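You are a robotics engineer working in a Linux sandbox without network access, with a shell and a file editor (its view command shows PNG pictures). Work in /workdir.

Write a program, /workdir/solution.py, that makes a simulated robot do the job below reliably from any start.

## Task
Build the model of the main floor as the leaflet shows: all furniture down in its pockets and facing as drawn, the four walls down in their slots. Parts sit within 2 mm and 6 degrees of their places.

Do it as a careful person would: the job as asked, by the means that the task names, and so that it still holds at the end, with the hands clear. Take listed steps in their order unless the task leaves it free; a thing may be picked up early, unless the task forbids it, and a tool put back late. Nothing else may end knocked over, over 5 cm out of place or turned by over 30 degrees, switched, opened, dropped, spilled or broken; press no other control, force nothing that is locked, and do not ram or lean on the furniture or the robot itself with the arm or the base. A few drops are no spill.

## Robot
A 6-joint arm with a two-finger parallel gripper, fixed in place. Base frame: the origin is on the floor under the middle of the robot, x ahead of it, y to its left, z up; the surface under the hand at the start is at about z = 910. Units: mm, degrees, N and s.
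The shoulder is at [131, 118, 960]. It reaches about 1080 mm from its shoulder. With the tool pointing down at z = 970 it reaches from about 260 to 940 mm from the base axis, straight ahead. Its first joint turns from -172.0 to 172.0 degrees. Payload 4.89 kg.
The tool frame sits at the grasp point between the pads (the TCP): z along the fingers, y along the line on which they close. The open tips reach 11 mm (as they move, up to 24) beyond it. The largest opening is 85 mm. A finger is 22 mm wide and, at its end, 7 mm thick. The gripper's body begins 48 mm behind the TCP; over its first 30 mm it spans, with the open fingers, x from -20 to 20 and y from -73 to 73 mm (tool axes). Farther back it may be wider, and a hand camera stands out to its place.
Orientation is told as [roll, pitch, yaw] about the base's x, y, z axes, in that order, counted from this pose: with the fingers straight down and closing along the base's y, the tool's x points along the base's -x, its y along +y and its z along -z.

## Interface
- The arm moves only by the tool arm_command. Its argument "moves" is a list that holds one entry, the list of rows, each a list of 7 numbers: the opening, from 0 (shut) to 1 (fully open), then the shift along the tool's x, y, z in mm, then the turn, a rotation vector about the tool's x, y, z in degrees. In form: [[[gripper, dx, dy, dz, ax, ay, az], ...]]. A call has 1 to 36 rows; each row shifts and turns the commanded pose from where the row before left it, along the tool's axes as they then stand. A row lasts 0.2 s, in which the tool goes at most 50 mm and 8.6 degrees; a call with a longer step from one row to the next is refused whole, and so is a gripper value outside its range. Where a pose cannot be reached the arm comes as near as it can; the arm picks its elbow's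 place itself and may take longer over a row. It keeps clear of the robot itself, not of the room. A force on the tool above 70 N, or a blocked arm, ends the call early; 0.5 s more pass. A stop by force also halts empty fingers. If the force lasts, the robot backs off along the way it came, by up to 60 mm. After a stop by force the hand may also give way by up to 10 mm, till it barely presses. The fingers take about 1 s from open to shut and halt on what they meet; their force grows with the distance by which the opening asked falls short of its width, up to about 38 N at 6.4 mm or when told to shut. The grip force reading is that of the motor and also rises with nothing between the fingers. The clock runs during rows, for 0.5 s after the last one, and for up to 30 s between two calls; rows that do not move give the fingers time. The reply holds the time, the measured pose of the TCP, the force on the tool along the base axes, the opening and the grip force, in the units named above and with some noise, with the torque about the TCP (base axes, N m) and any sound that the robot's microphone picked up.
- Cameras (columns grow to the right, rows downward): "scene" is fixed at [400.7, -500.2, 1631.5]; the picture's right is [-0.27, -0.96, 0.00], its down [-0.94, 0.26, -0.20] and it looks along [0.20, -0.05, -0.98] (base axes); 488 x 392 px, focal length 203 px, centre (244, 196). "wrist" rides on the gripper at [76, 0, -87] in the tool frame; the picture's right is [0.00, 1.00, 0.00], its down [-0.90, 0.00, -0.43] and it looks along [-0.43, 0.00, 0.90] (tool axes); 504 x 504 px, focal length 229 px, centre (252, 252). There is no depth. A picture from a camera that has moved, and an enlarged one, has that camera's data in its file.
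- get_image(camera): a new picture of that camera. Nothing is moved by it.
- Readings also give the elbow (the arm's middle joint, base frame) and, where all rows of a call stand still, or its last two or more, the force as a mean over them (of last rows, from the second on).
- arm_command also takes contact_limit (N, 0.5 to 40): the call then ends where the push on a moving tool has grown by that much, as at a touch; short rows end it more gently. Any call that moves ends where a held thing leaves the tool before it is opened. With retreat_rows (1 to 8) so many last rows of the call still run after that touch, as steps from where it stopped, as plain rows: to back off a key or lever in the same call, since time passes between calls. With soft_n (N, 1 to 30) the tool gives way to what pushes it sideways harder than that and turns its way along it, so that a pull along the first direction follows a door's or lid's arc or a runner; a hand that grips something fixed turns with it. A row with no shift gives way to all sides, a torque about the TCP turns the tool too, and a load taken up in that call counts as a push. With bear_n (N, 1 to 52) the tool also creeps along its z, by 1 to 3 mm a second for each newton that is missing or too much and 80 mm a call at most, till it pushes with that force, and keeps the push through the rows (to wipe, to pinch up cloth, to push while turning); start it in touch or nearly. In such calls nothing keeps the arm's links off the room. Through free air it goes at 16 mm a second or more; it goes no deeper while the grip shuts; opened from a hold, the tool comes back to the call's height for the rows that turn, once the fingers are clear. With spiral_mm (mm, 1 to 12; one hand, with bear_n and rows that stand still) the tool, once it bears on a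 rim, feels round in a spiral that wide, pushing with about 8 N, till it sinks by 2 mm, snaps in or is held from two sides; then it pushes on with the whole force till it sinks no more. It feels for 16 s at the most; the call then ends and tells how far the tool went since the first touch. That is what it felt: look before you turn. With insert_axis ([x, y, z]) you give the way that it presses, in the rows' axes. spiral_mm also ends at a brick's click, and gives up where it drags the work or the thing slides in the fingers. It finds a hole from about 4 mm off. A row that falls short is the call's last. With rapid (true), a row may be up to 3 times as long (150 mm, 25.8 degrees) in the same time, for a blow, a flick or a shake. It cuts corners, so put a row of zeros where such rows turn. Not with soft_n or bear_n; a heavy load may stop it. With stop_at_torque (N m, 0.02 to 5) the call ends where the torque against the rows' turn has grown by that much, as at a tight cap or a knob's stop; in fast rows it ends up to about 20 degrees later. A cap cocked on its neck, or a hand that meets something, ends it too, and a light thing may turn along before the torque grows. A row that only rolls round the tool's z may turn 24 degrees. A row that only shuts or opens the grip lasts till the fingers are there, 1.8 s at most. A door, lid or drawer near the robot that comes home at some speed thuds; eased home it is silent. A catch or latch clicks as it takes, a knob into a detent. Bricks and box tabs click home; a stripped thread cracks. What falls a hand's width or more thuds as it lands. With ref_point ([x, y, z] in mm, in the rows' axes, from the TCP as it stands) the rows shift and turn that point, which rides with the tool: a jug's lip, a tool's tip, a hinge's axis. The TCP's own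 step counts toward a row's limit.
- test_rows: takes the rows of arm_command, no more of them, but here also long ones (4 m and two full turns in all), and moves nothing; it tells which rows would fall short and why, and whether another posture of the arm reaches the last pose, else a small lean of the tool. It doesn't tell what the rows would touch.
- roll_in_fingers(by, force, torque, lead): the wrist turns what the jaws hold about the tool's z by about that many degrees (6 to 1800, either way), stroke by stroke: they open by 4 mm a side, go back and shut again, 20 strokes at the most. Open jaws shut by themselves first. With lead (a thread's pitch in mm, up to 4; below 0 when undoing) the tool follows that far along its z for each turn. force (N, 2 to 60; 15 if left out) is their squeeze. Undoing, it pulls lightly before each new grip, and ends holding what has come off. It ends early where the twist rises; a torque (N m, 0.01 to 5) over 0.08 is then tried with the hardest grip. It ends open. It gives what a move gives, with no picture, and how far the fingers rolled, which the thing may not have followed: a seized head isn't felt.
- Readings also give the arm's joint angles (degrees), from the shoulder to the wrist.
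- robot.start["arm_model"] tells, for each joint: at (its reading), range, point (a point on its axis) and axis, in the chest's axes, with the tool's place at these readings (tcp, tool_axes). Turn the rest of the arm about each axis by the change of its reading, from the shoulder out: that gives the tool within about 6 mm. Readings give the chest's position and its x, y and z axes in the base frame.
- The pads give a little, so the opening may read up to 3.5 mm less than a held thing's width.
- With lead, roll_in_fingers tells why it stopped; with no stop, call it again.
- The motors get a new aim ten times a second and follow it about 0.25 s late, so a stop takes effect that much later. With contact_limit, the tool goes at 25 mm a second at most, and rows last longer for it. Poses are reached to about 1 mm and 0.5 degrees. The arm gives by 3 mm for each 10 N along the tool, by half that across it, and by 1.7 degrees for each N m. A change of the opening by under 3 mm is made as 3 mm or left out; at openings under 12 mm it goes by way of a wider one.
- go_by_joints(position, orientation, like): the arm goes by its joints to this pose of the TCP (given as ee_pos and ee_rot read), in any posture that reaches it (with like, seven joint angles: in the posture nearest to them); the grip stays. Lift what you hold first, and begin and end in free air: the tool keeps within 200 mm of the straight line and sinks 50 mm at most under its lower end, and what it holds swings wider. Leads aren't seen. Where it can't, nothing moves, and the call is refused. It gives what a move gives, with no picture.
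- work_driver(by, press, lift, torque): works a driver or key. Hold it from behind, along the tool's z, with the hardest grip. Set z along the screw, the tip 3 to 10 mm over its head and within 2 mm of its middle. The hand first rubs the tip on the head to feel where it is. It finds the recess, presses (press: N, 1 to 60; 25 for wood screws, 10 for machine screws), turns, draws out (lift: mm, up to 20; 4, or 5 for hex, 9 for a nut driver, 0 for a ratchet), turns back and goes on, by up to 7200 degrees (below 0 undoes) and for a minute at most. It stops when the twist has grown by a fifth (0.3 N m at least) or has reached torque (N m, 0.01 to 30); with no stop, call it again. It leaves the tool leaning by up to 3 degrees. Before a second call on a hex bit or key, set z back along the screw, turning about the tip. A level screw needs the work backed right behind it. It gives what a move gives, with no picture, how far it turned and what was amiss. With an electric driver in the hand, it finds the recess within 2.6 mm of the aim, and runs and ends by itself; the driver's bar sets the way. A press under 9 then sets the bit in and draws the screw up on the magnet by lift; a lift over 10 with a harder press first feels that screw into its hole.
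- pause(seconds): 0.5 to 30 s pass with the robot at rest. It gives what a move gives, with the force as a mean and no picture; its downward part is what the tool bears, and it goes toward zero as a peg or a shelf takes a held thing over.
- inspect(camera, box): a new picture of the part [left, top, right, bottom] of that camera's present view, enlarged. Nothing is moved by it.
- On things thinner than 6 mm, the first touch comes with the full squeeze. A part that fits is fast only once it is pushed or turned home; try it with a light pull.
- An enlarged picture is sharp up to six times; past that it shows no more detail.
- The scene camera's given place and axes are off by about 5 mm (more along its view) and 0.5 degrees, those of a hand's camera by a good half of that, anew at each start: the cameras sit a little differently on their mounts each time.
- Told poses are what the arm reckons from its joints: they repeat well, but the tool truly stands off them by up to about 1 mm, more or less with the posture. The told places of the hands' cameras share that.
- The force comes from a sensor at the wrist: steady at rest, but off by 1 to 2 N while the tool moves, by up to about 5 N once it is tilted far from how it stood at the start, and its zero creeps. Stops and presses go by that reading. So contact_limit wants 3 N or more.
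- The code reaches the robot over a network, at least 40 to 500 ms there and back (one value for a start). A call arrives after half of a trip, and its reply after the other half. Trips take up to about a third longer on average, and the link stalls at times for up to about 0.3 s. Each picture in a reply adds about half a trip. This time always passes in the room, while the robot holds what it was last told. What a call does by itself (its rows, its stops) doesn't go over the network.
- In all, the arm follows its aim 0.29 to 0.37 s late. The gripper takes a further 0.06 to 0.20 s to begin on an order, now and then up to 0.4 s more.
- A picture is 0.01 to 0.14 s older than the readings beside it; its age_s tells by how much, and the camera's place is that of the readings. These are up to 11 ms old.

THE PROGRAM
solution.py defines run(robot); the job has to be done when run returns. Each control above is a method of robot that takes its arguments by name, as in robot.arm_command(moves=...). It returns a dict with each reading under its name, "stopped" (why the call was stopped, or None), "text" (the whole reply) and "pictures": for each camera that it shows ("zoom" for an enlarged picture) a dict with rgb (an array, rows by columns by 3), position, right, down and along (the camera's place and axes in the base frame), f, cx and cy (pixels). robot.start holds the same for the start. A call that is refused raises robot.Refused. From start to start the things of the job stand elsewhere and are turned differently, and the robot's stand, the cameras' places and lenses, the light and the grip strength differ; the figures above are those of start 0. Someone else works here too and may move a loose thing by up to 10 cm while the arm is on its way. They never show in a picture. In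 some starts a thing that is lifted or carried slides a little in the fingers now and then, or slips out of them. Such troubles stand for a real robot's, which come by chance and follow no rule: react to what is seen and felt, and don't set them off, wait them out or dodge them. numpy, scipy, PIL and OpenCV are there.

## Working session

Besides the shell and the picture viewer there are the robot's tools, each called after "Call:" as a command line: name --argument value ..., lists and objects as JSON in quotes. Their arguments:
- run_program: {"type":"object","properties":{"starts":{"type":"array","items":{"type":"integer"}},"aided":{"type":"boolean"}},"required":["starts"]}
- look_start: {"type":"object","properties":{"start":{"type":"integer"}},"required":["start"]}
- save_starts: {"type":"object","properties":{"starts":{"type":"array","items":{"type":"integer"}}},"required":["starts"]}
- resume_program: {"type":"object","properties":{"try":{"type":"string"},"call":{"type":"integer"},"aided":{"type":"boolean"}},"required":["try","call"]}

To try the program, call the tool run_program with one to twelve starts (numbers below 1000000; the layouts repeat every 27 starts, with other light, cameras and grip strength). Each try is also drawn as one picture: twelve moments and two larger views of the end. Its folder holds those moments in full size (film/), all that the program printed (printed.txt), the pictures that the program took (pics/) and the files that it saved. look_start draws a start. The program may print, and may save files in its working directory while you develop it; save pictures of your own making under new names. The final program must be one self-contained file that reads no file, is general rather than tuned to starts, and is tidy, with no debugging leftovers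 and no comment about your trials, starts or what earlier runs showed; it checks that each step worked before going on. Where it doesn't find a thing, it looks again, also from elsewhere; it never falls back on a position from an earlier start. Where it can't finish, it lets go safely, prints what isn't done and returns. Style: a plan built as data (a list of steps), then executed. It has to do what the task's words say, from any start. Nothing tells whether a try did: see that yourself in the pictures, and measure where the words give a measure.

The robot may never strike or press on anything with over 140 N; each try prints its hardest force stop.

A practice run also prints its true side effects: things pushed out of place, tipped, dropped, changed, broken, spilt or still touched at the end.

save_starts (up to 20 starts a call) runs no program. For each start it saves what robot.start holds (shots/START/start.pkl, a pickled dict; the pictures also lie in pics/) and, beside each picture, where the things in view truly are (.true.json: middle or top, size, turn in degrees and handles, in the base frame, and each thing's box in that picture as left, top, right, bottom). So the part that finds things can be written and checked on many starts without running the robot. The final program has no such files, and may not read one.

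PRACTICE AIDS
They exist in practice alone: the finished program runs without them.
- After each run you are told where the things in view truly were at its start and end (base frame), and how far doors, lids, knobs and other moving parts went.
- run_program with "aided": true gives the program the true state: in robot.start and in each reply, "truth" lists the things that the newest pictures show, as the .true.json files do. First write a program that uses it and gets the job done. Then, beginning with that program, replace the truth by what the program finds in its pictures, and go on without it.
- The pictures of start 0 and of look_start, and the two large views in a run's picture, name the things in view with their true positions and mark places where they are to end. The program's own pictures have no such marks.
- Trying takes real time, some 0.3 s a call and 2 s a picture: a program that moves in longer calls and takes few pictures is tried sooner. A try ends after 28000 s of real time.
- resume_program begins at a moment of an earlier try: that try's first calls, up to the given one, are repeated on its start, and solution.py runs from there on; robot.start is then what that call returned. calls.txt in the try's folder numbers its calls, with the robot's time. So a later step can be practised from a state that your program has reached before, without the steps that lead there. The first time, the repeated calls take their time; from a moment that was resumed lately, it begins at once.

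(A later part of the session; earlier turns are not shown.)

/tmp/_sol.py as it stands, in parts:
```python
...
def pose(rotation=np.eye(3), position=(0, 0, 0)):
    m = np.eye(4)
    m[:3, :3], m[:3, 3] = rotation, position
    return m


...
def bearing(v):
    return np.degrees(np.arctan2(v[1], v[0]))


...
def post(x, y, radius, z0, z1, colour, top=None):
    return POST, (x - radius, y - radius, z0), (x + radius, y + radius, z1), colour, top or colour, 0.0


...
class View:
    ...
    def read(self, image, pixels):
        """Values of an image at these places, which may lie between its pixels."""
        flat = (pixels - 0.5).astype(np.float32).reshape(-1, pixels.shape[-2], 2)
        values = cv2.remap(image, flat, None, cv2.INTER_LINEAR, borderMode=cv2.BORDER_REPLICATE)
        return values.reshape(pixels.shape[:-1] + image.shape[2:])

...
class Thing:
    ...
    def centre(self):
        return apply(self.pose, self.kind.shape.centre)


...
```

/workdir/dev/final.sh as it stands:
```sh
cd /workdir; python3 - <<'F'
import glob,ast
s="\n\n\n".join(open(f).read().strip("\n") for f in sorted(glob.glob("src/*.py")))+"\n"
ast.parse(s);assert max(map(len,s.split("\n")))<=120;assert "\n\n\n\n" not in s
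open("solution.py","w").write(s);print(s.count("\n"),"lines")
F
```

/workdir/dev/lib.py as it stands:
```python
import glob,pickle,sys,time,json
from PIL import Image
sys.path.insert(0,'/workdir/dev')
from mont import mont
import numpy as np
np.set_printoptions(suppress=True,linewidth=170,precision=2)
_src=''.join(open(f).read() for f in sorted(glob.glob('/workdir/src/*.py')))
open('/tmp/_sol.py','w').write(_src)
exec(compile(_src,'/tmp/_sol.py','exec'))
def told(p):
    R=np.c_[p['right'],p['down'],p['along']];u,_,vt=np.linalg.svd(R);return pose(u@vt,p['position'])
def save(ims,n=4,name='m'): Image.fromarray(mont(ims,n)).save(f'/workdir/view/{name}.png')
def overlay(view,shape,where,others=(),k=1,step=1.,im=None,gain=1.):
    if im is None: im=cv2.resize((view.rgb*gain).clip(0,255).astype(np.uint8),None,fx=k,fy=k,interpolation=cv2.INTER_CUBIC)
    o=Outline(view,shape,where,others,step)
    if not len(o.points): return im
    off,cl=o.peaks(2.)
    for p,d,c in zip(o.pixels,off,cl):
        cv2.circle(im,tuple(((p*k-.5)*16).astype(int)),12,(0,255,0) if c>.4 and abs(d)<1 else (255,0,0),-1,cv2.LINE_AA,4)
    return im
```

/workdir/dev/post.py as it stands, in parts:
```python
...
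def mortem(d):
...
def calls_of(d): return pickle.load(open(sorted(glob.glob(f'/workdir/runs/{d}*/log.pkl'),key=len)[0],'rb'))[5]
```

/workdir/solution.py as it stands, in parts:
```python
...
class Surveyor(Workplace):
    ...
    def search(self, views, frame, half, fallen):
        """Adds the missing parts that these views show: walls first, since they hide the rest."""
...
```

```bash
cd /workdir; cat dev/show.py dev/post.py; python3 - <<'F'
import sys
sys.argv=['x','040']
exec(open('/workdir/dev/post.py').read())
calls=calls_of('040')
for i in (64,65,67,68):
    n,kw,r=calls[i]; print(i+1,n,{k:v for k,v in kw.items() if k!='moves'}); print(np.array(kw['moves'][0])[:8].round(1) if i>64 else ''); print(r['text'][:700]);print()
F
grep -n "SINK" -A14 src/30_models.py | head -60; grep -n "def stances" -A22 src/*.py
```

```text
exec(open('/workdir/dev/post.py').read())
log,start,mount,T=mortem(sys.argv[1]);n=int(sys.argv[2]);size=int(sys.argv[3]);ims=[]
for i in map(int,sys.argv[4:]):
    im=cv2.resize(log[i]['rgb'],(size,size),interpolation=cv2.INTER_AREA);cv2.putText(im,f"p{i} c{log[i]['call']}",(4,14),0,.5,(255,255,0),1);ims.append(im)
save(ims,n)
# post-mortem helpers: load(run dir) -> log, Builder with the final things
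exec(open('/workdir/dev/lib.py').read())
exec(open("/workdir/dev/_states.py").read())
KINDS={s.kind.name:s.kind for s in PLAN}|{'base':BASE,'leaflet':LEAFLET}
def tool_of(p): return pose(Rotation.from_euler('xyz',p['ee_rot'],degrees=True).as_matrix(),p['ee_pos'])@DOWN
def mkview(p,mount=np.eye(4)): return View(p,told(p)@mount,[(Shape(*hand_shape(round(min(p['opening'],85))).grown(1.2)[:14]),tool_of(p))])
def mortem(d):
    log,truth,start,mount,things=pickle.load(open(sorted(glob.glob(f'/workdir/runs/{d}*/log.pkl'),key=len)[0],'rb'))[:5]
    for p in log: p['rgb']=cv2.imdecode(p['rgb'],1)
    T=[];mr=next((np.array(w)[:2,3] for S in STATES if d.endswith(S["name"][3:]) for n,w,i in S["things"] if n=="mirror wall"),np.zeros(2))
    for n,w in things:
        if n=='wall rest': T.append(Thing(last.kind.rest or (MIRROR_WALL if norm(w[:2,3]-mr)<30 else WIDE_WALL).rest,w));last=T[-1]
        else: T.append(Thing(KINDS[n],w));last=T[-1]
    return log,start,mount,T

class Fake:
    def __init__(s,start): s.start=dict(pictures=start,ee_pos=[500,0,1200],ee_rot=[0,0,0],opening=85)
def builder(start,T):
    b=Builder(Fake(start));b.things=T;b.base=T[0];b.level=T[0].pose[2,3];return b
def calls_of(d): return pickle.load(open(sorted(glob.glob(f'/workdir/runs/{d}*/log.pkl'),key=len)[0],'rb'))[5]
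65 arm_command {}

time: 534.0
ee_pos: [669.4, 428.6, 1017.6]
ee_rot: [0.6, -70.1, -70.4]
contact_force: [-3.7, 0.3, 2.8]
wrist_torque: [0.03, -0.18, 0.4]
opening: 42.4
grip_force: 31.4
joint angles: [41.2, 57.8, 0.0, 34.6, 47.7, 151.4, 138.6]
elbow: [326.0, 242.1, 1186.9]
joints allow a turn about the tool's z of: [30.0, -310.0]
chest position: [-0.0, -0.1, 960.0]
chest axes: [[1.0, 0.0001, 0.0001], [-0.0001, 1.0, 0.0], [-0.0001, 0.0, 1.0]]

66 arm_command {}
[[ 0.  0. -0.  0.  0.  0.  0.]
 [ 0.  0. -0.  0.  0.  0.  0.]]
time: 535.1
ee_pos: [669.3, 428.5, 1017.6]
ee_rot: [0.7, -70.0, -70.6]
contact_force: [-3.3, 0.4, 3.0]
mean force: [-3.37, 0.45, 3.03]
wrist_torque: [0.04, -0.23, 0.4]
opening: 42.4
grip_force: 38.1
joint angles: [41.2, 57.8, 0.0, 34.6, 47.8, 151.3, 138.6]
elbow: [326.0, 242.1, 1186.9]
joints allow a turn about the tool's z of: [30.0, -310.0]
chest position: [-0.0, -0.1, 960.0]
chest axes: [[1.0, 0.0, 0.0001], [0.0, 1.0, 0.0], [-0.0001, 0.0, 1.0]]

68 arm_command {'contact_limit': 6}
[[ 0.   4.3 -0.1  1.6  0.   0.  -0.1]
 [ 0.   4.3 -0.1  1.6  0.   0.  -0.1]
 [ 0.   4.3 -0.1  1.6  0.   0.  -0.1]
 [ 0.   0.  -0.  -0.  -0.   0.  -0. ]
 [ 0.   0.  -0.  -0.  -0.   0.  -0. ]]
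time: 540.6
ee_pos: [669.1, 428.6, 1017.5]
ee_rot: [0.9, -70.1, -70.8]
contact_force: [-2.6, 0.4, 2.0]
wrist_torque: [0.0, -0.29, 0.39]
opening: 42.4
grip_force: 37.6
joint angles: [41.2, 57.7, 0.0, 34.7, 47.8, 151.3, 138.7]
elbow: [326.0, 242.1, 1186.9]
joints allow a turn about the tool's z of: [30.0, -310.0]
chest position: [0.1, -0.1, 960.0]
chest axes: [[1.0, 0.0, 0.0], [0.0, 1.0, 0.0], [0.0, 0.0, 1.0]]
stopped in row 3: the force on the tool changed by as much as was asked; the commanded pose now lies on the row's line, as far along as the tool got

69 arm_command {'contact_limit': 4}
[[ 0.   1.8 -0.   0.7  0.   0.  -0. ]
 [ 0.   1.8 -0.   0.7  0.   0.  -0. ]
 [ 0.   1.8 -0.   0.7  0.   0.  -0. ]
 [ 0.   1.8 -0.   0.7  0.   0.  -0. ]
 [ 0.   1.8 -0.   0.7  0.   0.  -0. ]
 [ 0.   1.8 -0.   0.7  0.   0.  -0. ]
 [ 0.   1.8 -0.   0.7  0.   0.  -0. ]
 [ 0.   1.8 -0.   0.7  0.   0.  -0. ]]
time: 541.7
ee_pos: [669.2, 428.4, 1017.6]
ee_rot: [0.7, -70.0, -70.5]
contact_force: [-2.8, 1.0, 1.8]
wrist_torque: [0.1, -0.21, 0.38]
opening: 42.4
grip_force: 37.8
joint angles: [41.2, 57.7, 0.0, 34.8, 48.0, 151.3, 138.5]
elbow: [326.0, 242.1, 1186.9]
joints allow a turn about the tool's z of: [30.0, -310.0]
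chest position: [0.1, -0.1, 960.0]
chest axes: [[1.0, 0.0, 0.0], [0.0, 1.0, 0.0], [0.0, 0.0, 1.0]]
stopped in row 3: the force on the tool changed by as much as was asked; the commanded pose now lies on the row's line, as far along as the tool got

62:SINK = Kind("sink counter", Shape(
63-    plinth(102, 24), box(-51, 51, -12, 12, 6, 40, CREAM), box(-51, 51, -12, 12, 40, 42.1, STONE, STONE_TOP),
64-    box(-16, 8, -8, 6, 42.1, 42.5, METAL, METAL_TOP), post(-4, 9, 1, 42, 51, METAL)),
65-    [(x, 0, z, Y, 24) for z in (30, 12) for x in (0, -18, 18, -36, 36)]
66-    + [(x, y, 21, Z, 42) for x in (-38, -26, 26, 38) for y in (-3, 3)])
67-RANGE = Kind("range", Shape(
68-    plinth(64, 24), box(-32, -12, -12, 12, 6, 40, CREAM), box(18, 32, -12, 12, 6, 40, CREAM),
69-    box(-32, -12, -12, 12, 40, 42.1, STONE, STONE_TOP), box(18, 32, -12, 12, 40, 42.1, STONE, STONE_TOP),
70-    box(-12, 18, -12, 12, 6, 42, METAL, METAL_TOP), box(-11, 17, -11, 9, 42, 42.3, BLACK),
71-    box(-12, 18, 9, 12, 42, 51, METAL, METAL_TOP), front_print(-8, 14, 18, 32.5, -12.2, BLACK)),
72-    [(x, 0, 30, Y, 24) for x in (3, -15, 18)] + [(0, 0, 30, X, 64), (0, 0, 12, X, 64)]
73-    + [(x, 0, 12, Y, 24) for x in (0, -18, 18)])
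74-FRIDGE = Kind("fridge", Shape(
75-    plinth(34, 30), box(-17, 17, -13.5, 15, 6, 75, METAL, METAL_TOP, 1),
76-    front_print(-12.5, -5.5, 42, 56, -13.7, BLACK), front_print(-2.5, -1.7, 8, 73, -13.7, BLACK),
--
153:    Step(2, SINK, -188, 18, 90),
154-    Step(2, ISLAND, -100, -29, 0),
155-    Step(3, DINING, 8, 1, 0),
156-    Step(3, CHAIR, 8, 41, 0),
157-    Step(3, CHAIR, -32, 1, 90),
158-    Step(3, CHAIR, 48, 1, -90),
159-    Step(3, CHAIR, 8, -39, 180),
160-    Step(4, LAMP, 62, 55, 0),
161-    Step(4, SOFA, 139, 23, 0),
162-    Step(4, COFFEE, 118, -1, 0),
163-    Step(5, MIRROR_WALL, 71, 75, 0),
164-    Step(5, CUPBOARD_WALL, -132, 75, 0),
165-    Step(5, WIDE_WALL, -206, 3, 90),
166-    Step(5, THREE_WALL, 206, 3, -90),
167-]
src/50_search.py:20:def stances(kind):
src/50_search.py-21-    """The ways in which a kind can rest, upright first: furniture on a level top, a wall in a rest."""
src/50_search.py-22-    if kind.rest:
src/50_search.py-23-        return [kind.stance @ grounded(plate(kind), turn(Y, angle)) for angle in (0, 90, -90, 180)]
src/50_search.py-24-    hull, balls = ConvexHull(kind.shape.edges(2.0)[0]), balls_of(kind.shape)
src/50_search.py-25-    weight = np.average(balls[:, :3], axis=0, weights=balls[:, 3] ** 3)
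src/50_search.py-26-    found = [kind.stance]
src/50_search.py-27-    for corners, (*normal, offset) in zip(hull.points[hull.simplices], hull.equations):
src/50_search.py-28-        shares = np.linalg.lstsq(np.c_[(corners[1:] - corners[0]).T, normal], weight - corners[0], rcond=None)[0][:2]
src/50_search.py-29-        known = max((stance @ turn(Z, angle))[2, :3] @ np.negative(normal) for stance in found for angle in kind.same)
src/50_search.py-30-        if shares.min() >= 0 and shares.sum() <= 1 and known < 0.93:
src/50_search.py-31-            lying = pose(Rotation.align_vectors([-Z], [normal])[0].as_matrix())
src/50_search.py-32-            found.append(shift(*apply(lying, weight) * (-1, -1, 0) - offset * Z) @ lying)
src/50_search.py-33-    return found
src/50_search.py-34-
src/50_search.py-35-
src/50_search.py-36-@functools.cache
src/50_search.py-37-def ways_up(kind):
src/50_search.py-38-    """The poses in which a kind is looked for. A wall that has fallen may lean on something at any angle."""
src/50_search.py-39-    if not kind.rest:
src/50_search.py-40-        return stances(kind)
src/50_search.py-41-    leans = [turn(X, angle) for angle in (0, 18, 33, 46, 57, 68, 79, 90)]
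src/50_search.py-42-    leans += [turn(Y, angle) @ turn(X, 90) for angle in np.degrees(np.array([12, 24]) / plate(kind).hi[0, 0])]
```

```bash
cd /workdir; python3 - <<'F'
import sys
exec(open('/workdir/dev/post.py').read())
np.set_printoptions(precision=2,suppress=True)
calls=calls_of('040')
for i in range(58,73):
    n,kw,r=calls[i]
    if n=='arm_command': print(i+1,np.array(r['ee_pos']),np.array(r['ee_rot']),np.array(r['contact_force']),np.array(r['wrist_torque']))
log,start,mount,T=mortem('040')
for i,p in enumerate(log):
    if 55<p['call']<76: print(i,p['call'])
for t in T: print(t.kind.name,t.centre.round(),round(bearing(t.pose[:,0])))
F
ls runs/040_start8107/film; python3 dev/show.py 040 3 480 24 25 26 27 28 29
```

```text
60 [703.6 433.4 967.3] [ 0.4 20.  40.3] [-1.3 -0.1 -0.6] [-0.03 -0.19  0.05]
62 [700.1 430.3 942.7] [ 0.4 20.  39.8] [-1.1  0.  -0.4] [-0.02 -0.13  0.05]
63 [700.1 430.3 942.8] [ 0.4 20.  39.8] [-1.2 -0.1 -0.2] [ 0.07 -0.17  0.05]
64 [700.4 430.4 965.2] [ 0.4 19.9 40.3] [-1.3 -0.3 -1.5] [ 0.02 -0.19  0.01]
65 [ 669.4  428.6 1017.6] [  0.6 -70.1 -70.4] [-3.7  0.3  2.8] [ 0.03 -0.18  0.4 ]
66 [ 669.3  428.5 1017.6] [  0.7 -70.  -70.6] [-3.3  0.4  3. ] [ 0.04 -0.23  0.4 ]
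68 [ 669.1  428.6 1017.5] [  0.9 -70.1 -70.8] [-2.6  0.4  2. ] [ 0.   -0.29  0.39]
69 [ 669.2  428.4 1017.6] [  0.7 -70.  -70.5] [-2.8  1.   1.8] [ 0.1  -0.21  0.38]
70 [ 669.3  428.4 1017.5] [  0.6 -69.9 -70.5] [-2.9  0.6  0.6] [ 0.05 -0.14  0.34]
71 [ 669.3  428.  1056.9] [ -0.1 -69.8 -70.1] [-2.9  0.7  0.2] [ 0.   -0.15  0.34]
73 [ 703.5  388.6 1096.4] [ 4.1 13.7 31.3] [-1.3 -0.8 -0.4] [ 0.08 -0.17  0.  ]
22 57
23 59
24 61
25 67
26 72
27 75
base [689. -59. 922.] -88
leaflet [ 978.  291. 1046.] -91
range [741.  83. 951.] -88
fridge [740.  30. 963.] -88
dining table [533. 351. 930.] -11
chair [ 449. -296.  933.] 148
chair [534. -16. 933.] 8
chair [480. 231. 933.] 93
sofa [ 919. -499.  931.] 157
coffee table [ 558. -315.  923.] 39
lamp table [ 771. -454.  935.] -171
wall rest [ 848. -221.  922.] -87
mirror wall [ 848. -221.  979.] -87
wall rest [827.   4. 922.] -92
cupboard wall [827.   4. 979.] -92
wall rest [703. 225. 922.] 32
wide window wall [703. 225. 979.] 32
wall rest [ 666. -392.  922.] 9
three window wall [ 666. -392.  979.] 9
chair [ 976. -205.  933.] 178
sink counter [701. 130. 951.] 2
island [657.  40. 947.] -88
00_292s.png
01_311s.png
02_353s.png
03_398s.png
04_475s.png
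05_545s.png
06_578s.png
07_649s.png
08_721s.png
09_800s.png
10_892s.png
11_969s.png
```

View /workdir/view/m.png

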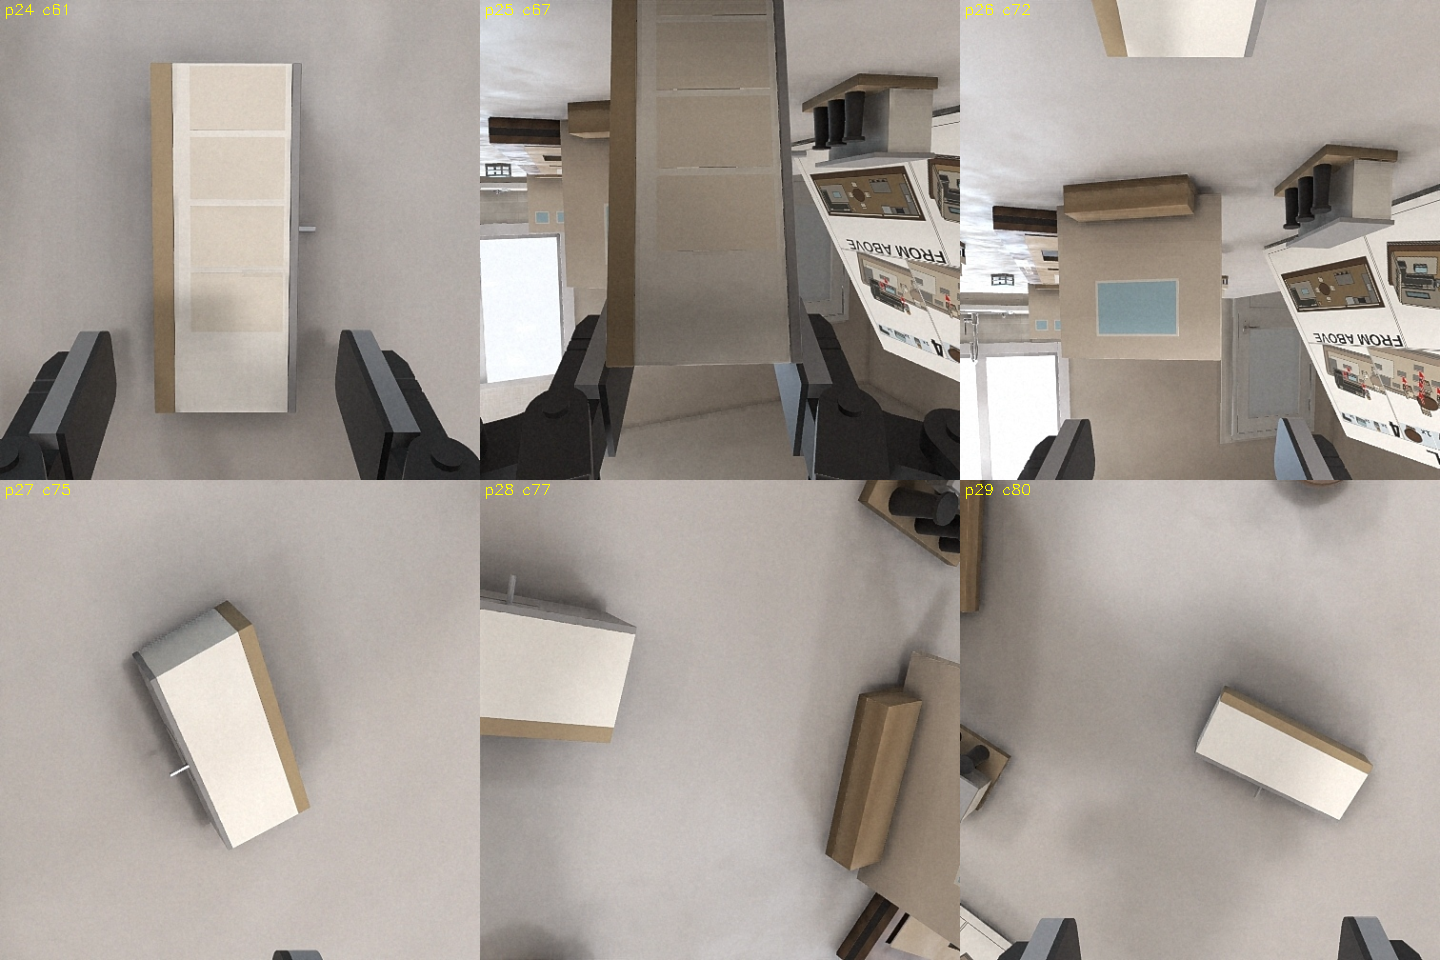

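```bash
cd /workdir; bash dev/final.sh; diff dev/solution_033.py solution.py; python3 -m pyflakes solution.py; python3 - <<'F'
import ast,re,collections
s=open('/workdir/solution.py').read();t=ast.parse(s)
defs=[n.name for n in ast.walk(t) if isinstance(n,(ast.FunctionDef,ast.ClassDef))]+[x.id for n in t.body if isinstance(n,ast.Assign) for tg in n.targets for x in ast.walk(tg) if isinstance(x,ast.Name)]
print('used once:',[d for d in defs if len(re.findall(r'\b'+d+r'\b',s))<2])
print([l for l in s.split('\n') if re.search(r'open\(|truth|pickle|debug|TODO|trial|\bruns?\b|print\(',l)])
F
head -40 solution.py
```

```text
2330 lines
972,973c972,973
<     """Whether the joints allow these angles, and the elbow keeps off the robot's body behind the shoulder."""
<     q1, q2, q3 = joints.T[:3]
---
>     """Whether the joints allow these angles, the elbow keeps off the robot's body and the gripper off the wrist."""
>     q1, q2, q3, _, q5, q6 = joints.T
975c975,976
<     return off_body & ((joints >= JOINT_RANGE[0]) & (joints <= JOINT_RANGE[1])).all(-1)
---
>     off_wrist = (q5 < 141) | ((q6 - 10) % 180 > 105)
>     return off_body & off_wrist & ((joints >= JOINT_RANGE[0]) & (joints <= JOINT_RANGE[1])).all(-1)
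1394a1396
> SWEEPS = ((55, 0, 0), (62, 70, 12), (69, -50, 24))      # how far to each side, how much further out, and the slant
1410c1412
<         self.base = None
---
>         self.base, self.sweeps = None, itertools.cycle(SWEEPS)
1422,1423c1424,1425
<         for attempt in range(3):
<             self.sweep(attempt)
---
>         for _ in SWEEPS:
>             self.sweep(fallen=False)
1512,1514c1514,1516
<     def sweep(self, attempt, fallen=False):
<         """Looks over the whole table for the missing parts; three attempts in a row look from different places."""
<         span, further, slant = ((55, 0, 0), (62, 70, 12), (69, -50, 24))[attempt % 3]
---
>     def sweep(self, fallen):
>         """Looks over the whole table for the missing parts, from other places than the last time."""
>         span, further, slant = next(self.sweeps)
1561c1563,1564
<                 self.track_rests(views, self.rests())
---
>                 loose = [thing for thing in self.things if thing.kind in furniture and not thing.step]
>                 self.track(views, self.rests() + loose)
1574,1581c1577,1586
<     def track_rests(self, views, rests):
<         """Corrects the poses of rests, which a wall may have nudged, and forgets those that are gone."""
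<         for rest in rests:
<             shape, others = rest.kind.shape, self.near(rest.centre, rest)
<             seen_in = best_views(views, shape, rest.pose, others, 3)
<             first, *more = (align(seen_in, shape, rest.pose @ shift(y=y), (wide, wide, 0.3, 0, 0, wide), others, step=3)
<                             for y, wide in ((0, 1.5), (0, 8), (-20, 8), (20, 8)))
<             match = max([first, *more], key=lambda match: match.evidence() + 10 * (match is first))
---
>     def track(self, views, things):
>         """Corrects the poses of things that a part may have nudged, and forgets those that are gone."""
>         for thing in things:
>             shape, others = thing.kind.shape, self.near(thing.centre, thing)
>             seen_in, step = best_views(views, shape, thing.pose, others, 3), min(shape.radius / 18, 3)
>             match = first = align(seen_in, shape, thing.pose, (1.5, 1.5, 0.3, 0, 0, 1.5), others, step=step)
>             if first.support < 0.6:
>                 more = (align(seen_in, shape, thing.pose @ shift(*aside), (8, 8, 0.3, 0, 0, 8), others, step=step)
>                         for aside in (0 * X, -20 * Y, 20 * Y, -20 * X, 20 * X))
>                 match = max([first, *more], key=lambda match: match.evidence() + 10 * (match is first))
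1583c1588
<                 rest.pose = match.pose
---
>                 thing.pose, thing.measured = match.pose, False
1585c1590
<                 self.things.remove(rest)
---
>                 self.things.remove(thing)
1967,1969c1972,1974
<             slide = abs(to_vector(inv(pinch) @ match.pose @ inv(thing.pose) @ pinch))
<             against_touch = max(slide[2] - 2.2, 0) if levelled and not thing.kind.rest else 0
<             return slide @ (1, 0, 0.3, 0, 2, 0) + 30 * against_touch
---
>             slide = to_vector(inv(pinch) @ match.pose @ inv(thing.pose) @ pinch)
>             odd = abs(slide[2]) - 2.2 if levelled else slide[2] - 3     # against the touch, or against its weight
>             return abs(slide) @ (1, 0, 0.3, 0, 2, 0) + (0 if thing.kind.rest else 30 * max(odd, 0))
2110c2115
<         self.track_rests([view], [rest])
---
>         self.track([view], [rest])
2212c2217
<         rounds, held_up, number = collections.Counter(), [], PLAN[0].number
---
>         rounds, held_up, late, number = collections.Counter(), set(), set(), PLAN[0].number
2221c2226,2228
<                 held_up = [] if self.carry_out(step, rounds) else [*held_up, step]
---
>                 done = self.carry_out(step, rounds, sweeps=1 if step in late else len(SWEEPS))
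>                 held_up = set() if done else held_up | {step}
>                 late |= held_up
2223,2224c2230,2231
<     def carry_out(self, step, rounds):
<         """Returns whether the step's part was seen to sit in its place."""
---
>     def carry_out(self, step, rounds, sweeps):
>         """Returns whether the step's part was seen to sit in its place. A missing one is worth so many sweeps."""
2228c2235
<                 thing = self.part_for(step, passed_over, rounds)
---
>                 thing = self.part_for(step, passed_over)
2230,2231c2237,2242
<                     return False
<                 if not thing.measured:
---
>                     if not sweeps or family(step.kind)[0] not in self.missing():
>                         return False
>                     sweeps -= 1
>                     self.sweep(fallen=True)
>                     self.mistaken = []
>                 elif not thing.measured:
2263,2272c2274,2277
<     def part_for(self, step, passed_over, rounds):
<         """The likeliest loose part for a step, after another search if one is missing; None if there is none."""
<         def loose():
<             return [thing for thing in self.things
<                     if thing.kind in family(step.kind) and not thing.step and thing not in passed_over]
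< 
<         while not loose() and family(step.kind)[0] in self.missing() and rounds[step] < ROUNDS:
<             self.sweep(rounds[step], fallen=True)
<             self.mistaken = []
<             rounds[step] += 4
---
>     def part_for(self, step, passed_over):
>         """The likeliest loose part for a step; None if there is none."""
>         loose = [thing for thing in self.things
>                  if thing.kind in family(step.kind) and not thing.step and thing not in passed_over]
2274c2279
<         return min(loose(), key=lambda thing: (thing.kind is not step.kind, norm(thing.centre - place)), default=None)
---
>         return min(loose, key=lambda thing: (thing.kind is not step.kind, norm(thing.centre - place)), default=None)
used once: []
['def front_print(x0, x1, z0, z1, y, colour, layer=1):', '    return [front_print(x0, x1, z0, z1, y, GLASS) for y in (-3.3, 3.3)]', '    box(-12, 18, 9, 12, 42, 51, METAL, METAL_TOP), front_print(-8, 14, 18, 32.5, -12.2, BLACK)),', '    front_print(-12.5, -5.5, 42, 56, -13.7, BLACK), front_print(-2.5, -1.7, 8, 73, -13.7, BLACK),', '                     box(32, 66, -3.8, -3, 86, 110, WHITE), front_print(-18, 12, 68, 84, -3.9, BLACK))', 'MIRROR_WALL = wall("mirror wall", 258, front_print(29, 103, 56, 83, -3.2, METAL),', '                   front_print(32, 101, 58, 80, -3.2, GLASS, 2))', '                run = norm(np.diff(arm_at(joints)[0][:, :2, 3], axis=0), axis=1)', '                cost[a, b] += 3 * run @ (lowest[1:] < cruise) + 2 * np.maximum(20 - clear, 0).sum()', '                trial = replace(thing, pose=where)', '                match = self.identify(views, trial, spread, others, fineness)', '                best = (match, trial) if match.support > best[0].support + 0.02 else best', '                print(f"{step.kind.name}: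 {trouble}")', 'def run(robot):', '        print(f"Stopped: {trouble}")', '        print(f"Not done: the {step.kind.name} of step {step.number} is not in its place.")']
"""Builds the model of the main floor as its leaflet shows.

The hand's camera finds every part by matching a model of it to the pictures.
Each part is then picked up, lined up over its pocket by eye, set down by feel
and checked. Lengths are in mm, angles in degrees, poses are 4 x 4 matrices in
the robot's base frame unless a name says otherwise.
"""
import collections
import contextlib
import functools
import itertools
from dataclasses import dataclass, field, replace

import cv2
import numpy as np
from numpy.linalg import inv, norm
from scipy import ndimage
from scipy.optimize import least_squares
from scipy.sparse import csgraph
from scipy.spatial import ConvexHull
from scipy.spatial.transform import Rotation

# ---------------------------------------------------------------- geometry

X, Y, Z = np.eye(3)


def pose(rotation=np.eye(3), position=(0, 0, 0)):
    m = np.eye(4)
    m[:3, :3], m[:3, 3] = rotation, position
    return m


def shift(x=0.0, y=0.0, z=0.0):
    return pose(position=(x, y, z))


def turn(axis, degrees=1.0):
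    return pose(cv2.Rodrigues(np.radians(degrees) * np.asarray(axis, float))[0])
python3.13: No module named pyflakes
```

```bash
cd /workdir; cp solution.py dev/solution_041.py; cp -r src dev/src_041; md5sum solution.py; python3 -c "
print([s%27 for s in (1210,2049,3103,4117,5066,6014,7021,8107,9188,10810,12161,13519,14003,15125,16222,17330,18441)])
print([s%27 for s in (20007,21008,22012,23017,24021,25026,26028,27035,28040,29052,30056,31070)])"
```

```text
4ae8b5d14774c7827350cb21c7460ff4  solution.py
[22, 24, 25, 13, 17, 20, 1, 7, 8, 10, 11, 19, 17, 5, 22, 23, 0]
[0, 2, 7, 13, 18, 24, 0, 8, 14, 0, 5, 20]
```

Call:
run_program --starts '[20007,21008,22012,23017,24021,25026]'

```text
start 20007: the program ran to its end; ended at 1713 s after 551 calls; force stops 0; side effects: none; picture: runs/041_start20007/film.png
truly, at the start (base frame, mm): model base middle [561.0, -380.0, 920.0], turned -136.0 degrees; model sink counter middle [633.0, -53.0, 935.0], turned 160.0 degrees; model range middle [1000.0, -170.0, 935.0], turned -150.0 degrees; model fridge middle [198.0, -650.0, 947.0], turned 139.0 degrees; model island middle [949.0, -19.0, 931.0], turned 34.0 degrees; model dining table middle [967.0, -255.0, 928.0], turned -156.0 degrees; model chair middle [198.0, -794.0, 931.0], turned 90.0 degrees; model chair middle [281.0, -495.0, 931.0], turned -95.0 degrees; model chair middle [674.0, -133.0, 931.0], turned -83.0 degrees; model sofa middle [428.0, -840.0, 929.0], turned 179.0 degrees; model coffee table middle [232.0, -419.0, 921.0], turned 17.0 degrees; model lamp table middle [431.0, -648.0, 933.0], turned 126.0 degrees; model mirror wall middle [631.0, -629.0, 977.0], turned -157.0 degrees; model cupboard wall middle [825.0, -381.0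, 977.0], turned -130.0 degrees; model wide window wall middle [794.0, -224.0, 977.0], turned -26.0 degrees; model three window wall middle [351.0, -619.0, 977.0], turned -39.0 degrees
truly, at the end (base frame, mm): model base middle [561.0, -380.0, 920.0], turned -136.0 degrees; model sink counter middle [708.0, -262.0, 949.0], turned -45.0 degrees; model range middle [701.0, -323.0, 949.0], turned -136.0 degrees; model fridge middle [661.0, -358.0, 961.0], turned -136.0 degrees; model island middle [612.0, -289.0, 945.0], turned -136.0 degrees; model dining table middle [556.0, -386.0, 942.0], turned 134.0 degrees; model chair middle [527.0, -358.0, 945.0], turned 44.0 degrees; model chair middle [527.0, -414.0, 945.0], turned 134.0 degrees; model chair middle [584.0, -415.0, 945.0], turned -135.0 degrees; model chair middle [584.0, -359.0, 945.0], turned -46.0 degrees; model sofa middle [478.0, -494.0, 943.0], turned -135.0 degrees; model coffee table middle [476.0, -462.0, 935.0], turned 44.0 degrees; model lamp table middle [555.0, -462.0, 947.0], turned 44.0 degrees; model mirror wall middle [563.0, -483.0, 979.0], turned -136.0 degrees; model cupboard wall middle [708.0, -341.0, 979.0], turned -135.0 degrees; model wide window wall middle [710.0, -238.0, 979.0], turned -46.0 degrees

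start 21008: the program ran to its end; ended at 1321 s after 495 calls; force stops 0; side effects: none; picture: runs/041_start21008/film.png
truly, at the start (base frame, mm): model base middle [645.0, -56.0, 920.0], turned -88.0 degrees; model sink counter middle [472.0, 208.0, 935.0], turned 107.0 degrees; model range middle [527.0, 345.0, 935.0], turned -19.0 degrees; model fridge middle [532.0, -348.0, 947.0], turned -132.0 degrees; model island middle [822.0, 300.0, 931.0], turned 168.0 degrees; model dining table middle [622.0, 407.0, 928.0], turned -130.0 degrees; model chair middle [707.0, -461.0, 931.0], turned -4.0 degrees; model chair middle [675.0, -510.0, 931.0], turned 72.0 degrees; model chair middle [603.0, 307.0, 931.0], turned 27.0 degrees; model chair middle [780.0, 187.0, 931.0], turned -9.0 degrees; model sofa middle [885.0, -430.0, 929.0], turned -45.0 degrees; model coffee table middle [722.0, -520.0, 921.0], turned -78.0 degrees; model lamp table middle [516.0, -438.0, 933.0], turned -86.0 degrees; model mirror wall middle [897.0, -145.0, 977.0], turned -108.0 degrees; model cupboard wall middle [825.0, 104.0, 977.0], turned -97.0 degrees; model wide window wall middle [631.0, 222.0, 977.0], turned 0.0 degrees
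truly, at the end (base frame, mm): model base middle [646.0, -56.0, 920.0], turned -88.0 degrees; model sink counter middle [657.0, 133.0, 949.0], turned 2.0 degrees; model range middle [698.0, 86.0, 949.0], turned -88.0 degrees; model fridge middle [696.0, 33.0, 961.0], turned -88.0 degrees; model island middle [613.0, 42.0, 945.0], turned -88.0 degrees; model dining table middle [647.0, -64.0, 942.0], turned -178.0 degrees; model chair middle [649.0, -104.0, 945.0], turned -178.0 degrees; model chair middle [607.0, -66.0, 945.0], turned 92.0 degrees; model chair middle [646.0, -24.0, 945.0], turned 2.0 degrees; model chair middle [687.0, -63.0, 945.0], turned -88.0 degrees; model sofa middle [674.0, -194.0, 943.0], turned -88.0 degrees; model coffee table middle [649.0, -174.0, 935.0], turned -88.0 degrees; model lamp table middle [703.0, -115.0, 947.0], turned 2.0 degrees; model mirror wall middle [724.0, -124.0, 979.0], turned -88.0 degrees; model cupboard wall middle [716.0, 79.0, 979.0], turned -88.0 degrees; model wide window wall middle [641.0, 150.0, 979.0], turned 2.0 degrees

start 22012: the program ran to its end; ended at 1616 s after 602 calls; force stops 0; side effects: none; picture: runs/041_start22012/film.png
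truly, at the start (base frame, mm): model base middle [689.0, -60.0, 920.0], turned -88.0 degrees; model sink counter middle [753.0, 390.0, 935.0], turned -94.0 degrees; model range middle [620.0, 407.0, 935.0], turned 39.0 degrees; model fridge middle [478.0, -176.0, 947.0], turned -97.0 degrees; model island middle [815.0, 300.0, 931.0], turned -80.0 degrees; model dining table middle [533.0, 351.0, 928.0], turned -11.0 degrees; model chair middle [449.0, -296.0, 931.0], turned 148.0 degrees; model chair middle [976.0, -205.0, 931.0], turned 178.0 degrees; model chair middle [533.0, -16.0, 931.0], turned 8.0 degrees; model chair middle [480.0, 231.0, 931.0], turned 93.0 degrees; model sofa middle [919.0, -499.0, 929.0], turned 157.0 degrees; model coffee table middle [558.0, -315.0, 921.0], turned 39.0 degrees; model mirror wall middle [848.0, -221.0, 977.0], turned -87.0 degrees; model cupboard wall middle [827.0, 4.0, 977.0], turned -92.0 degrees; model wide window wall middle [703.0, 225.0, 977.0], turned 32.0 degrees; model three window wall middle [666.0, -392.0, 977.0], turned 9.0 degrees
truly, at the end (base frame, mm): model base middle [689.0, -60.0, 920.0], turned -88.0 degrees; model sink counter middle [701.0, 129.0, 949.0], turned 2.0 degrees; model range middle [742.0, 82.0, 949.0], turned -88.0 degrees; model fridge middle [741.0, 29.0, 961.0], turned -89.0 degrees; model island middle [657.0, 39.0, 945.0], turned -88.0 degrees; model dining table middle [690.0, -67.0, 942.0], turned -88.0 degrees; model chair middle [651.0, -69.0, 945.0], turned 92.0 degrees; model chair middle [691.0, -108.0, 945.0], turned -178.0 degrees; model chair middle [730.0, -66.0, 945.0], turned -88.0 degrees; model chair middle [689.0, -28.0, 945.0], turned 2.0 degrees;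 model sofa middle [716.0, -198.0, 943.0], turned -88.0 degrees; model coffee table middle [691.0, -178.0, 935.0], turned -88.0 degrees; model lamp table middle [746.0, -120.0, 947.0], turned -88.0 degrees; model mirror wall middle [766.0, -128.0, 979.0], turned -88.0 degrees; model cupboard wall middle [760.0, 75.0, 979.0], turned -88.0 degrees; model wide window wall middle [686.0, 147.0, 979.0], turned 2.0 degrees
island: it slipped out of the fingers

start 23017: the program ran to its end; ended at 2795 s after 946 calls; force stops 0; side effects: none; picture: runs/041_start23017/film.png
truly, at the start (base frame, mm): model base middle [532.0, 363.0, 920.0], turned -47.0 degrees; model sink counter middle [129.0, 446.0, 935.0], turned -76.0 degrees; model range middle [338.0, 290.0, 935.0], turned -93.0 degrees; model fridge middle [936.0, 140.0, 947.0], turned -15.0 degrees; model island middle [629.0, 603.0, 931.0], turned -52.0 degrees; model dining table middle [247.0, 813.0, 928.0], turned -57.0 degrees; model chair middle [464.0, 248.0, 931.0], turned 10.0 degrees; model chair middle [675.0, 76.0, 931.0], turned -91.0 degrees; model chair middle [406.0, 696.0, 931.0], turned 12.0 degrees; model chair middle [314.0, 656.0, 931.0], turned -9.0 degrees; model sofa middle [819.0, 89.0, 929.0], turned 29.0 degrees; model coffee table middle [562.0, 146.0, 921.0], turned 122.0 degrees; model lamp table middle [822.0, -65.0, 933.0], turned 12.0 degrees; model mirror wall middle [713.0, 378.0, 977.0], turned -43.0 degrees; model cupboard wall middle [572.0, 538.0, 977.0], turned -35.0 degrees; model wide window wall middle [283.0, 512.0, 977.0], turned 59.0 degrees
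truly, at the end (base frame, mm): model base middle [532.0, 363.0, 920.0], turned -47.0 degrees; model sink counter middle [416.0, 512.0, 949.0], turned 43.0 degrees; model range middle [478.0, 504.0, 949.0], turned -47.0 degrees; model fridge middle [512.0, 463.0, 961.0], turned -47.0 degrees; model island middle [442.0, 416.0, 945.0], turned -47.0 degrees; model dining table middle [538.0, 357.0, 942.0], turned -137.0 degrees; model chair middle [567.0, 384.0, 945.0], turned -47.0 degrees; model chair middle [565.0, 328.0, 945.0], turned -137.0 degrees; model chair middle [511.0, 387.0, 945.0], turned 43.0 degrees; model chair middle [509.0, 330.0, 945.0], turned 133.0 degrees; model sofa middle [644.0, 277.0, 943.0], turned -47.0 degrees; model coffee table middle [612.0, 276.0, 935.0], turned 133.0 degrees; model lamp table middle [614.0, 355.0, 947.0], turned 43.0 degrees; model mirror wall middle [636.0, 362.0, 979.0], turned -47.0 degrees; model cupboard wall middle [497.0, 510.0, 979.0], turned -47.0 degrees; model wide window wall middle [393.0, 515.0, 979.0], turned 43.0 degrees
fridge: it slipped out of the fingers
sink counter: it slipped out of the fingers

start 24021: the program ran to its end; ended at 1393 s after 531 calls; force stops 0; side effects: none; picture: runs/041_start24021/film.png
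truly, at the start (base frame, mm): model base middle [428.0, 303.0, 920.0], turned -140.0 degrees; model sink counter middle [249.0, 742.0, 935.0], turned -16.0 degrees; model range middle [427.0, 672.0, 935.0], turned 150.0 degrees; model fridge middle [672.0, -5.0, 947.0], turned 101.0 degrees; model island middle [193.0, 642.0, 931.0], turned 99.0 degrees; model dining table middle [257.0, 400.0, 928.0], turned 145.0 degrees; model chair middle [634.0, 165.0, 931.0], turned -123.0 degrees; model chair middle [916.0, 14.0, 931.0], turned 111.0 degrees; model chair middle [165.0, 402.0, 931.0], turned 136.0 degrees; model chair middle [285.0, 489.0, 931.0], turned -93.0 degrees; model sofa middle [922.0, 159.0, 929.0], turned -114.0 degrees; model coffee table middle [558.0, 58.0, 921.0], turned 101.0 degrees; model lamp table middle [868.0, -40.0, 933.0], turned -145.0 degrees; model mirror wall middle [780.0, 349.0, 977.0], turned -58.0 degrees; model cupboard wall middle [574.0, 556.0, 977.0], turned -40.0 degrees; model wide window wall middle [366.0, 566.0, 977.0], turned 68.0 degrees
truly, at the end (base frame, mm): model base middle [428.0, 303.0, 920.0], turned -140.0 degrees; model sink counter middle [584.0, 410.0, 949.0], turned -50.0 degrees; model range middle [573.0, 349.0, 949.0], turned -140.0 degrees; model fridge middle [530.0, 317.0, 961.0], turned -140.0 degrees; model island middle [487.0, 390.0, 945.0], turned -141.0 degrees; model dining table middle [423.0, 298.0, 942.0], turned 129.0 degrees; model chair middle [448.0, 267.0, 945.0], turned -140.0 degrees; model chair middle [397.0, 328.0, 945.0], turned 40.0 degrees; model chair middle [392.0, 272.0, 945.0], turned 130.0 degrees; model chair middle [453.0, 323.0, 945.0], turned -50.0 degrees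; model sofa middle [336.0, 197.0, 943.0], turned -140.0 degrees; model coffee table middle [336.0, 228.0, 935.0], turned -141.0 degrees; model lamp table middle [415.0, 221.0, 947.0], turned -140.0 degrees; model mirror wall middle [421.0, 200.0, 979.0], turned -140.0 degrees; model cupboard wall middle [578.0, 330.0, 979.0], turned -140.0 degrees; model wide window wall middle [589.0, 433.0, 979.0], turned -50.0 degrees

start 25026: the program ran to its end; ended at 1583 s after 585 calls; force stops 0; side effects: none; picture: runs/041_start25026/film.png
truly, at the start (base frame, mm): model base middle [750.0, -7.0, 920.0], turned -89.0 degrees; model sink counter middle [587.0, 140.0, 935.0], turned -178.0 degrees; model range middle [621.0, 416.0, 935.0], turned -154.0 degrees; model fridge middle [457.0, -260.0, 947.0], turned 72.0 degrees; model island middle [853.0, 389.0, 931.0], turned 17.0 degrees; model dining table middle [739.0, 391.0, 928.0], turned -91.0 degrees; model chair middle [810.0, -263.0, 931.0], turned 66.0 degrees; model chair middle [549.0, -95.0, 931.0], turned -10.0 degrees; model chair middle [947.0, 235.0, 931.0], turned 88.0 degrees; model chair middle [633.0, 208.0, 931.0], turned -175.0 degrees; model sofa middle [894.0, -441.0, 929.0], turned -42.0 degrees; model coffee table middle [735.0, -474.0, 921.0], turned -32.0 degrees; model lamp table middle [482.0, -143.0, 933.0], turned -20.0 degrees; model mirror wall middle [919.0, -89.0, 977.0], turned -71.0 degrees; model cupboard wall middle [927.0, 135.0, 977.0], turned -104.0 degrees; model wide window wall middle [785.0, 286.0, 977.0], turned 21.0 degrees
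truly, at the end (base frame, mm): model base middle [749.0, -4.0, 920.0], turned -90.0 degrees; model sink counter middle [767.0, 183.0, 949.0], turned -1.0 degrees; model range middle [806.0, 135.0, 949.0], turned -90.0 degrees; model fridge middle [804.0, 83.0, 961.0], turned -90.0 degrees; model island middle [720.0, 95.0, 945.0], turned -90.0 degrees; model dining table middle [750.0, -13.0, 942.0], turned -91.0 degrees; model chair middle [790.0, -13.0, 945.0], turned -90.0 degrees; model chair middle [750.0, -52.0, 945.0], turned 180.0 degrees; model chair middle [710.0, -13.0, 945.0], turned 89.0 degrees; model chair middle [750.0, 28.0, 945.0], turned 0.0 degrees; model sofa middle [771.0, -143.0, 943.0], turned -90.0 degrees; model coffee table middle [747.0, -122.0, 935.0], turned -89.0 degrees; model lamp table middle [804.0, -67.0, 947.0], turned 0.0 degrees; model mirror wall middle [824.0, -76.0, 979.0], turned -90.0 degrees; model cupboard wall middle [824.0, 128.0, 979.0], turned -90.0 degrees; model wide window wall middle [753.0, 202.0, 979.0], turned 0.0 degrees
dining table: it did not go in
```

```bash
cd /workdir; md5sum solution.py; cat dev/lastpics.py; python3 dev/lastpics.py /tmp/a.png runs/041_start20007 runs/041_start21008 runs/041_start22012; python3 dev/lastpics.py /tmp/b.png runs/041_start23017 runs/041_start24021 runs/041_start25026
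```

```text
4ae8b5d14774c7827350cb21c7460ff4  solution.py
import sys,glob,os
from PIL import Image, ImageDraw
runs=sys.argv[2:]
rows=[]
for r in runs:
    fs=sorted(glob.glob(r+'/pics/*.png'),key=lambda f:int(os.path.basename(f).split('_')[0]))
    fs=[f for f in fs if 'zoom' in f][-3:]
    rows.append((r,fs))
W=400
im=Image.new('RGB',(W*3,W*len(rows)))
d=ImageDraw.Draw(im)
for i,(r,fs) in enumerate(rows):
    for j,f in enumerate(fs):
        p=Image.open(f).convert('RGB'); p.thumbnail((W,W)); im.paste(p,(j*W,i*W))
        d.text((j*W+3,i*W+3),r[5:]+' '+os.path.basename(f),fill=(255,255,0))
im.save(sys.argv[1])
```

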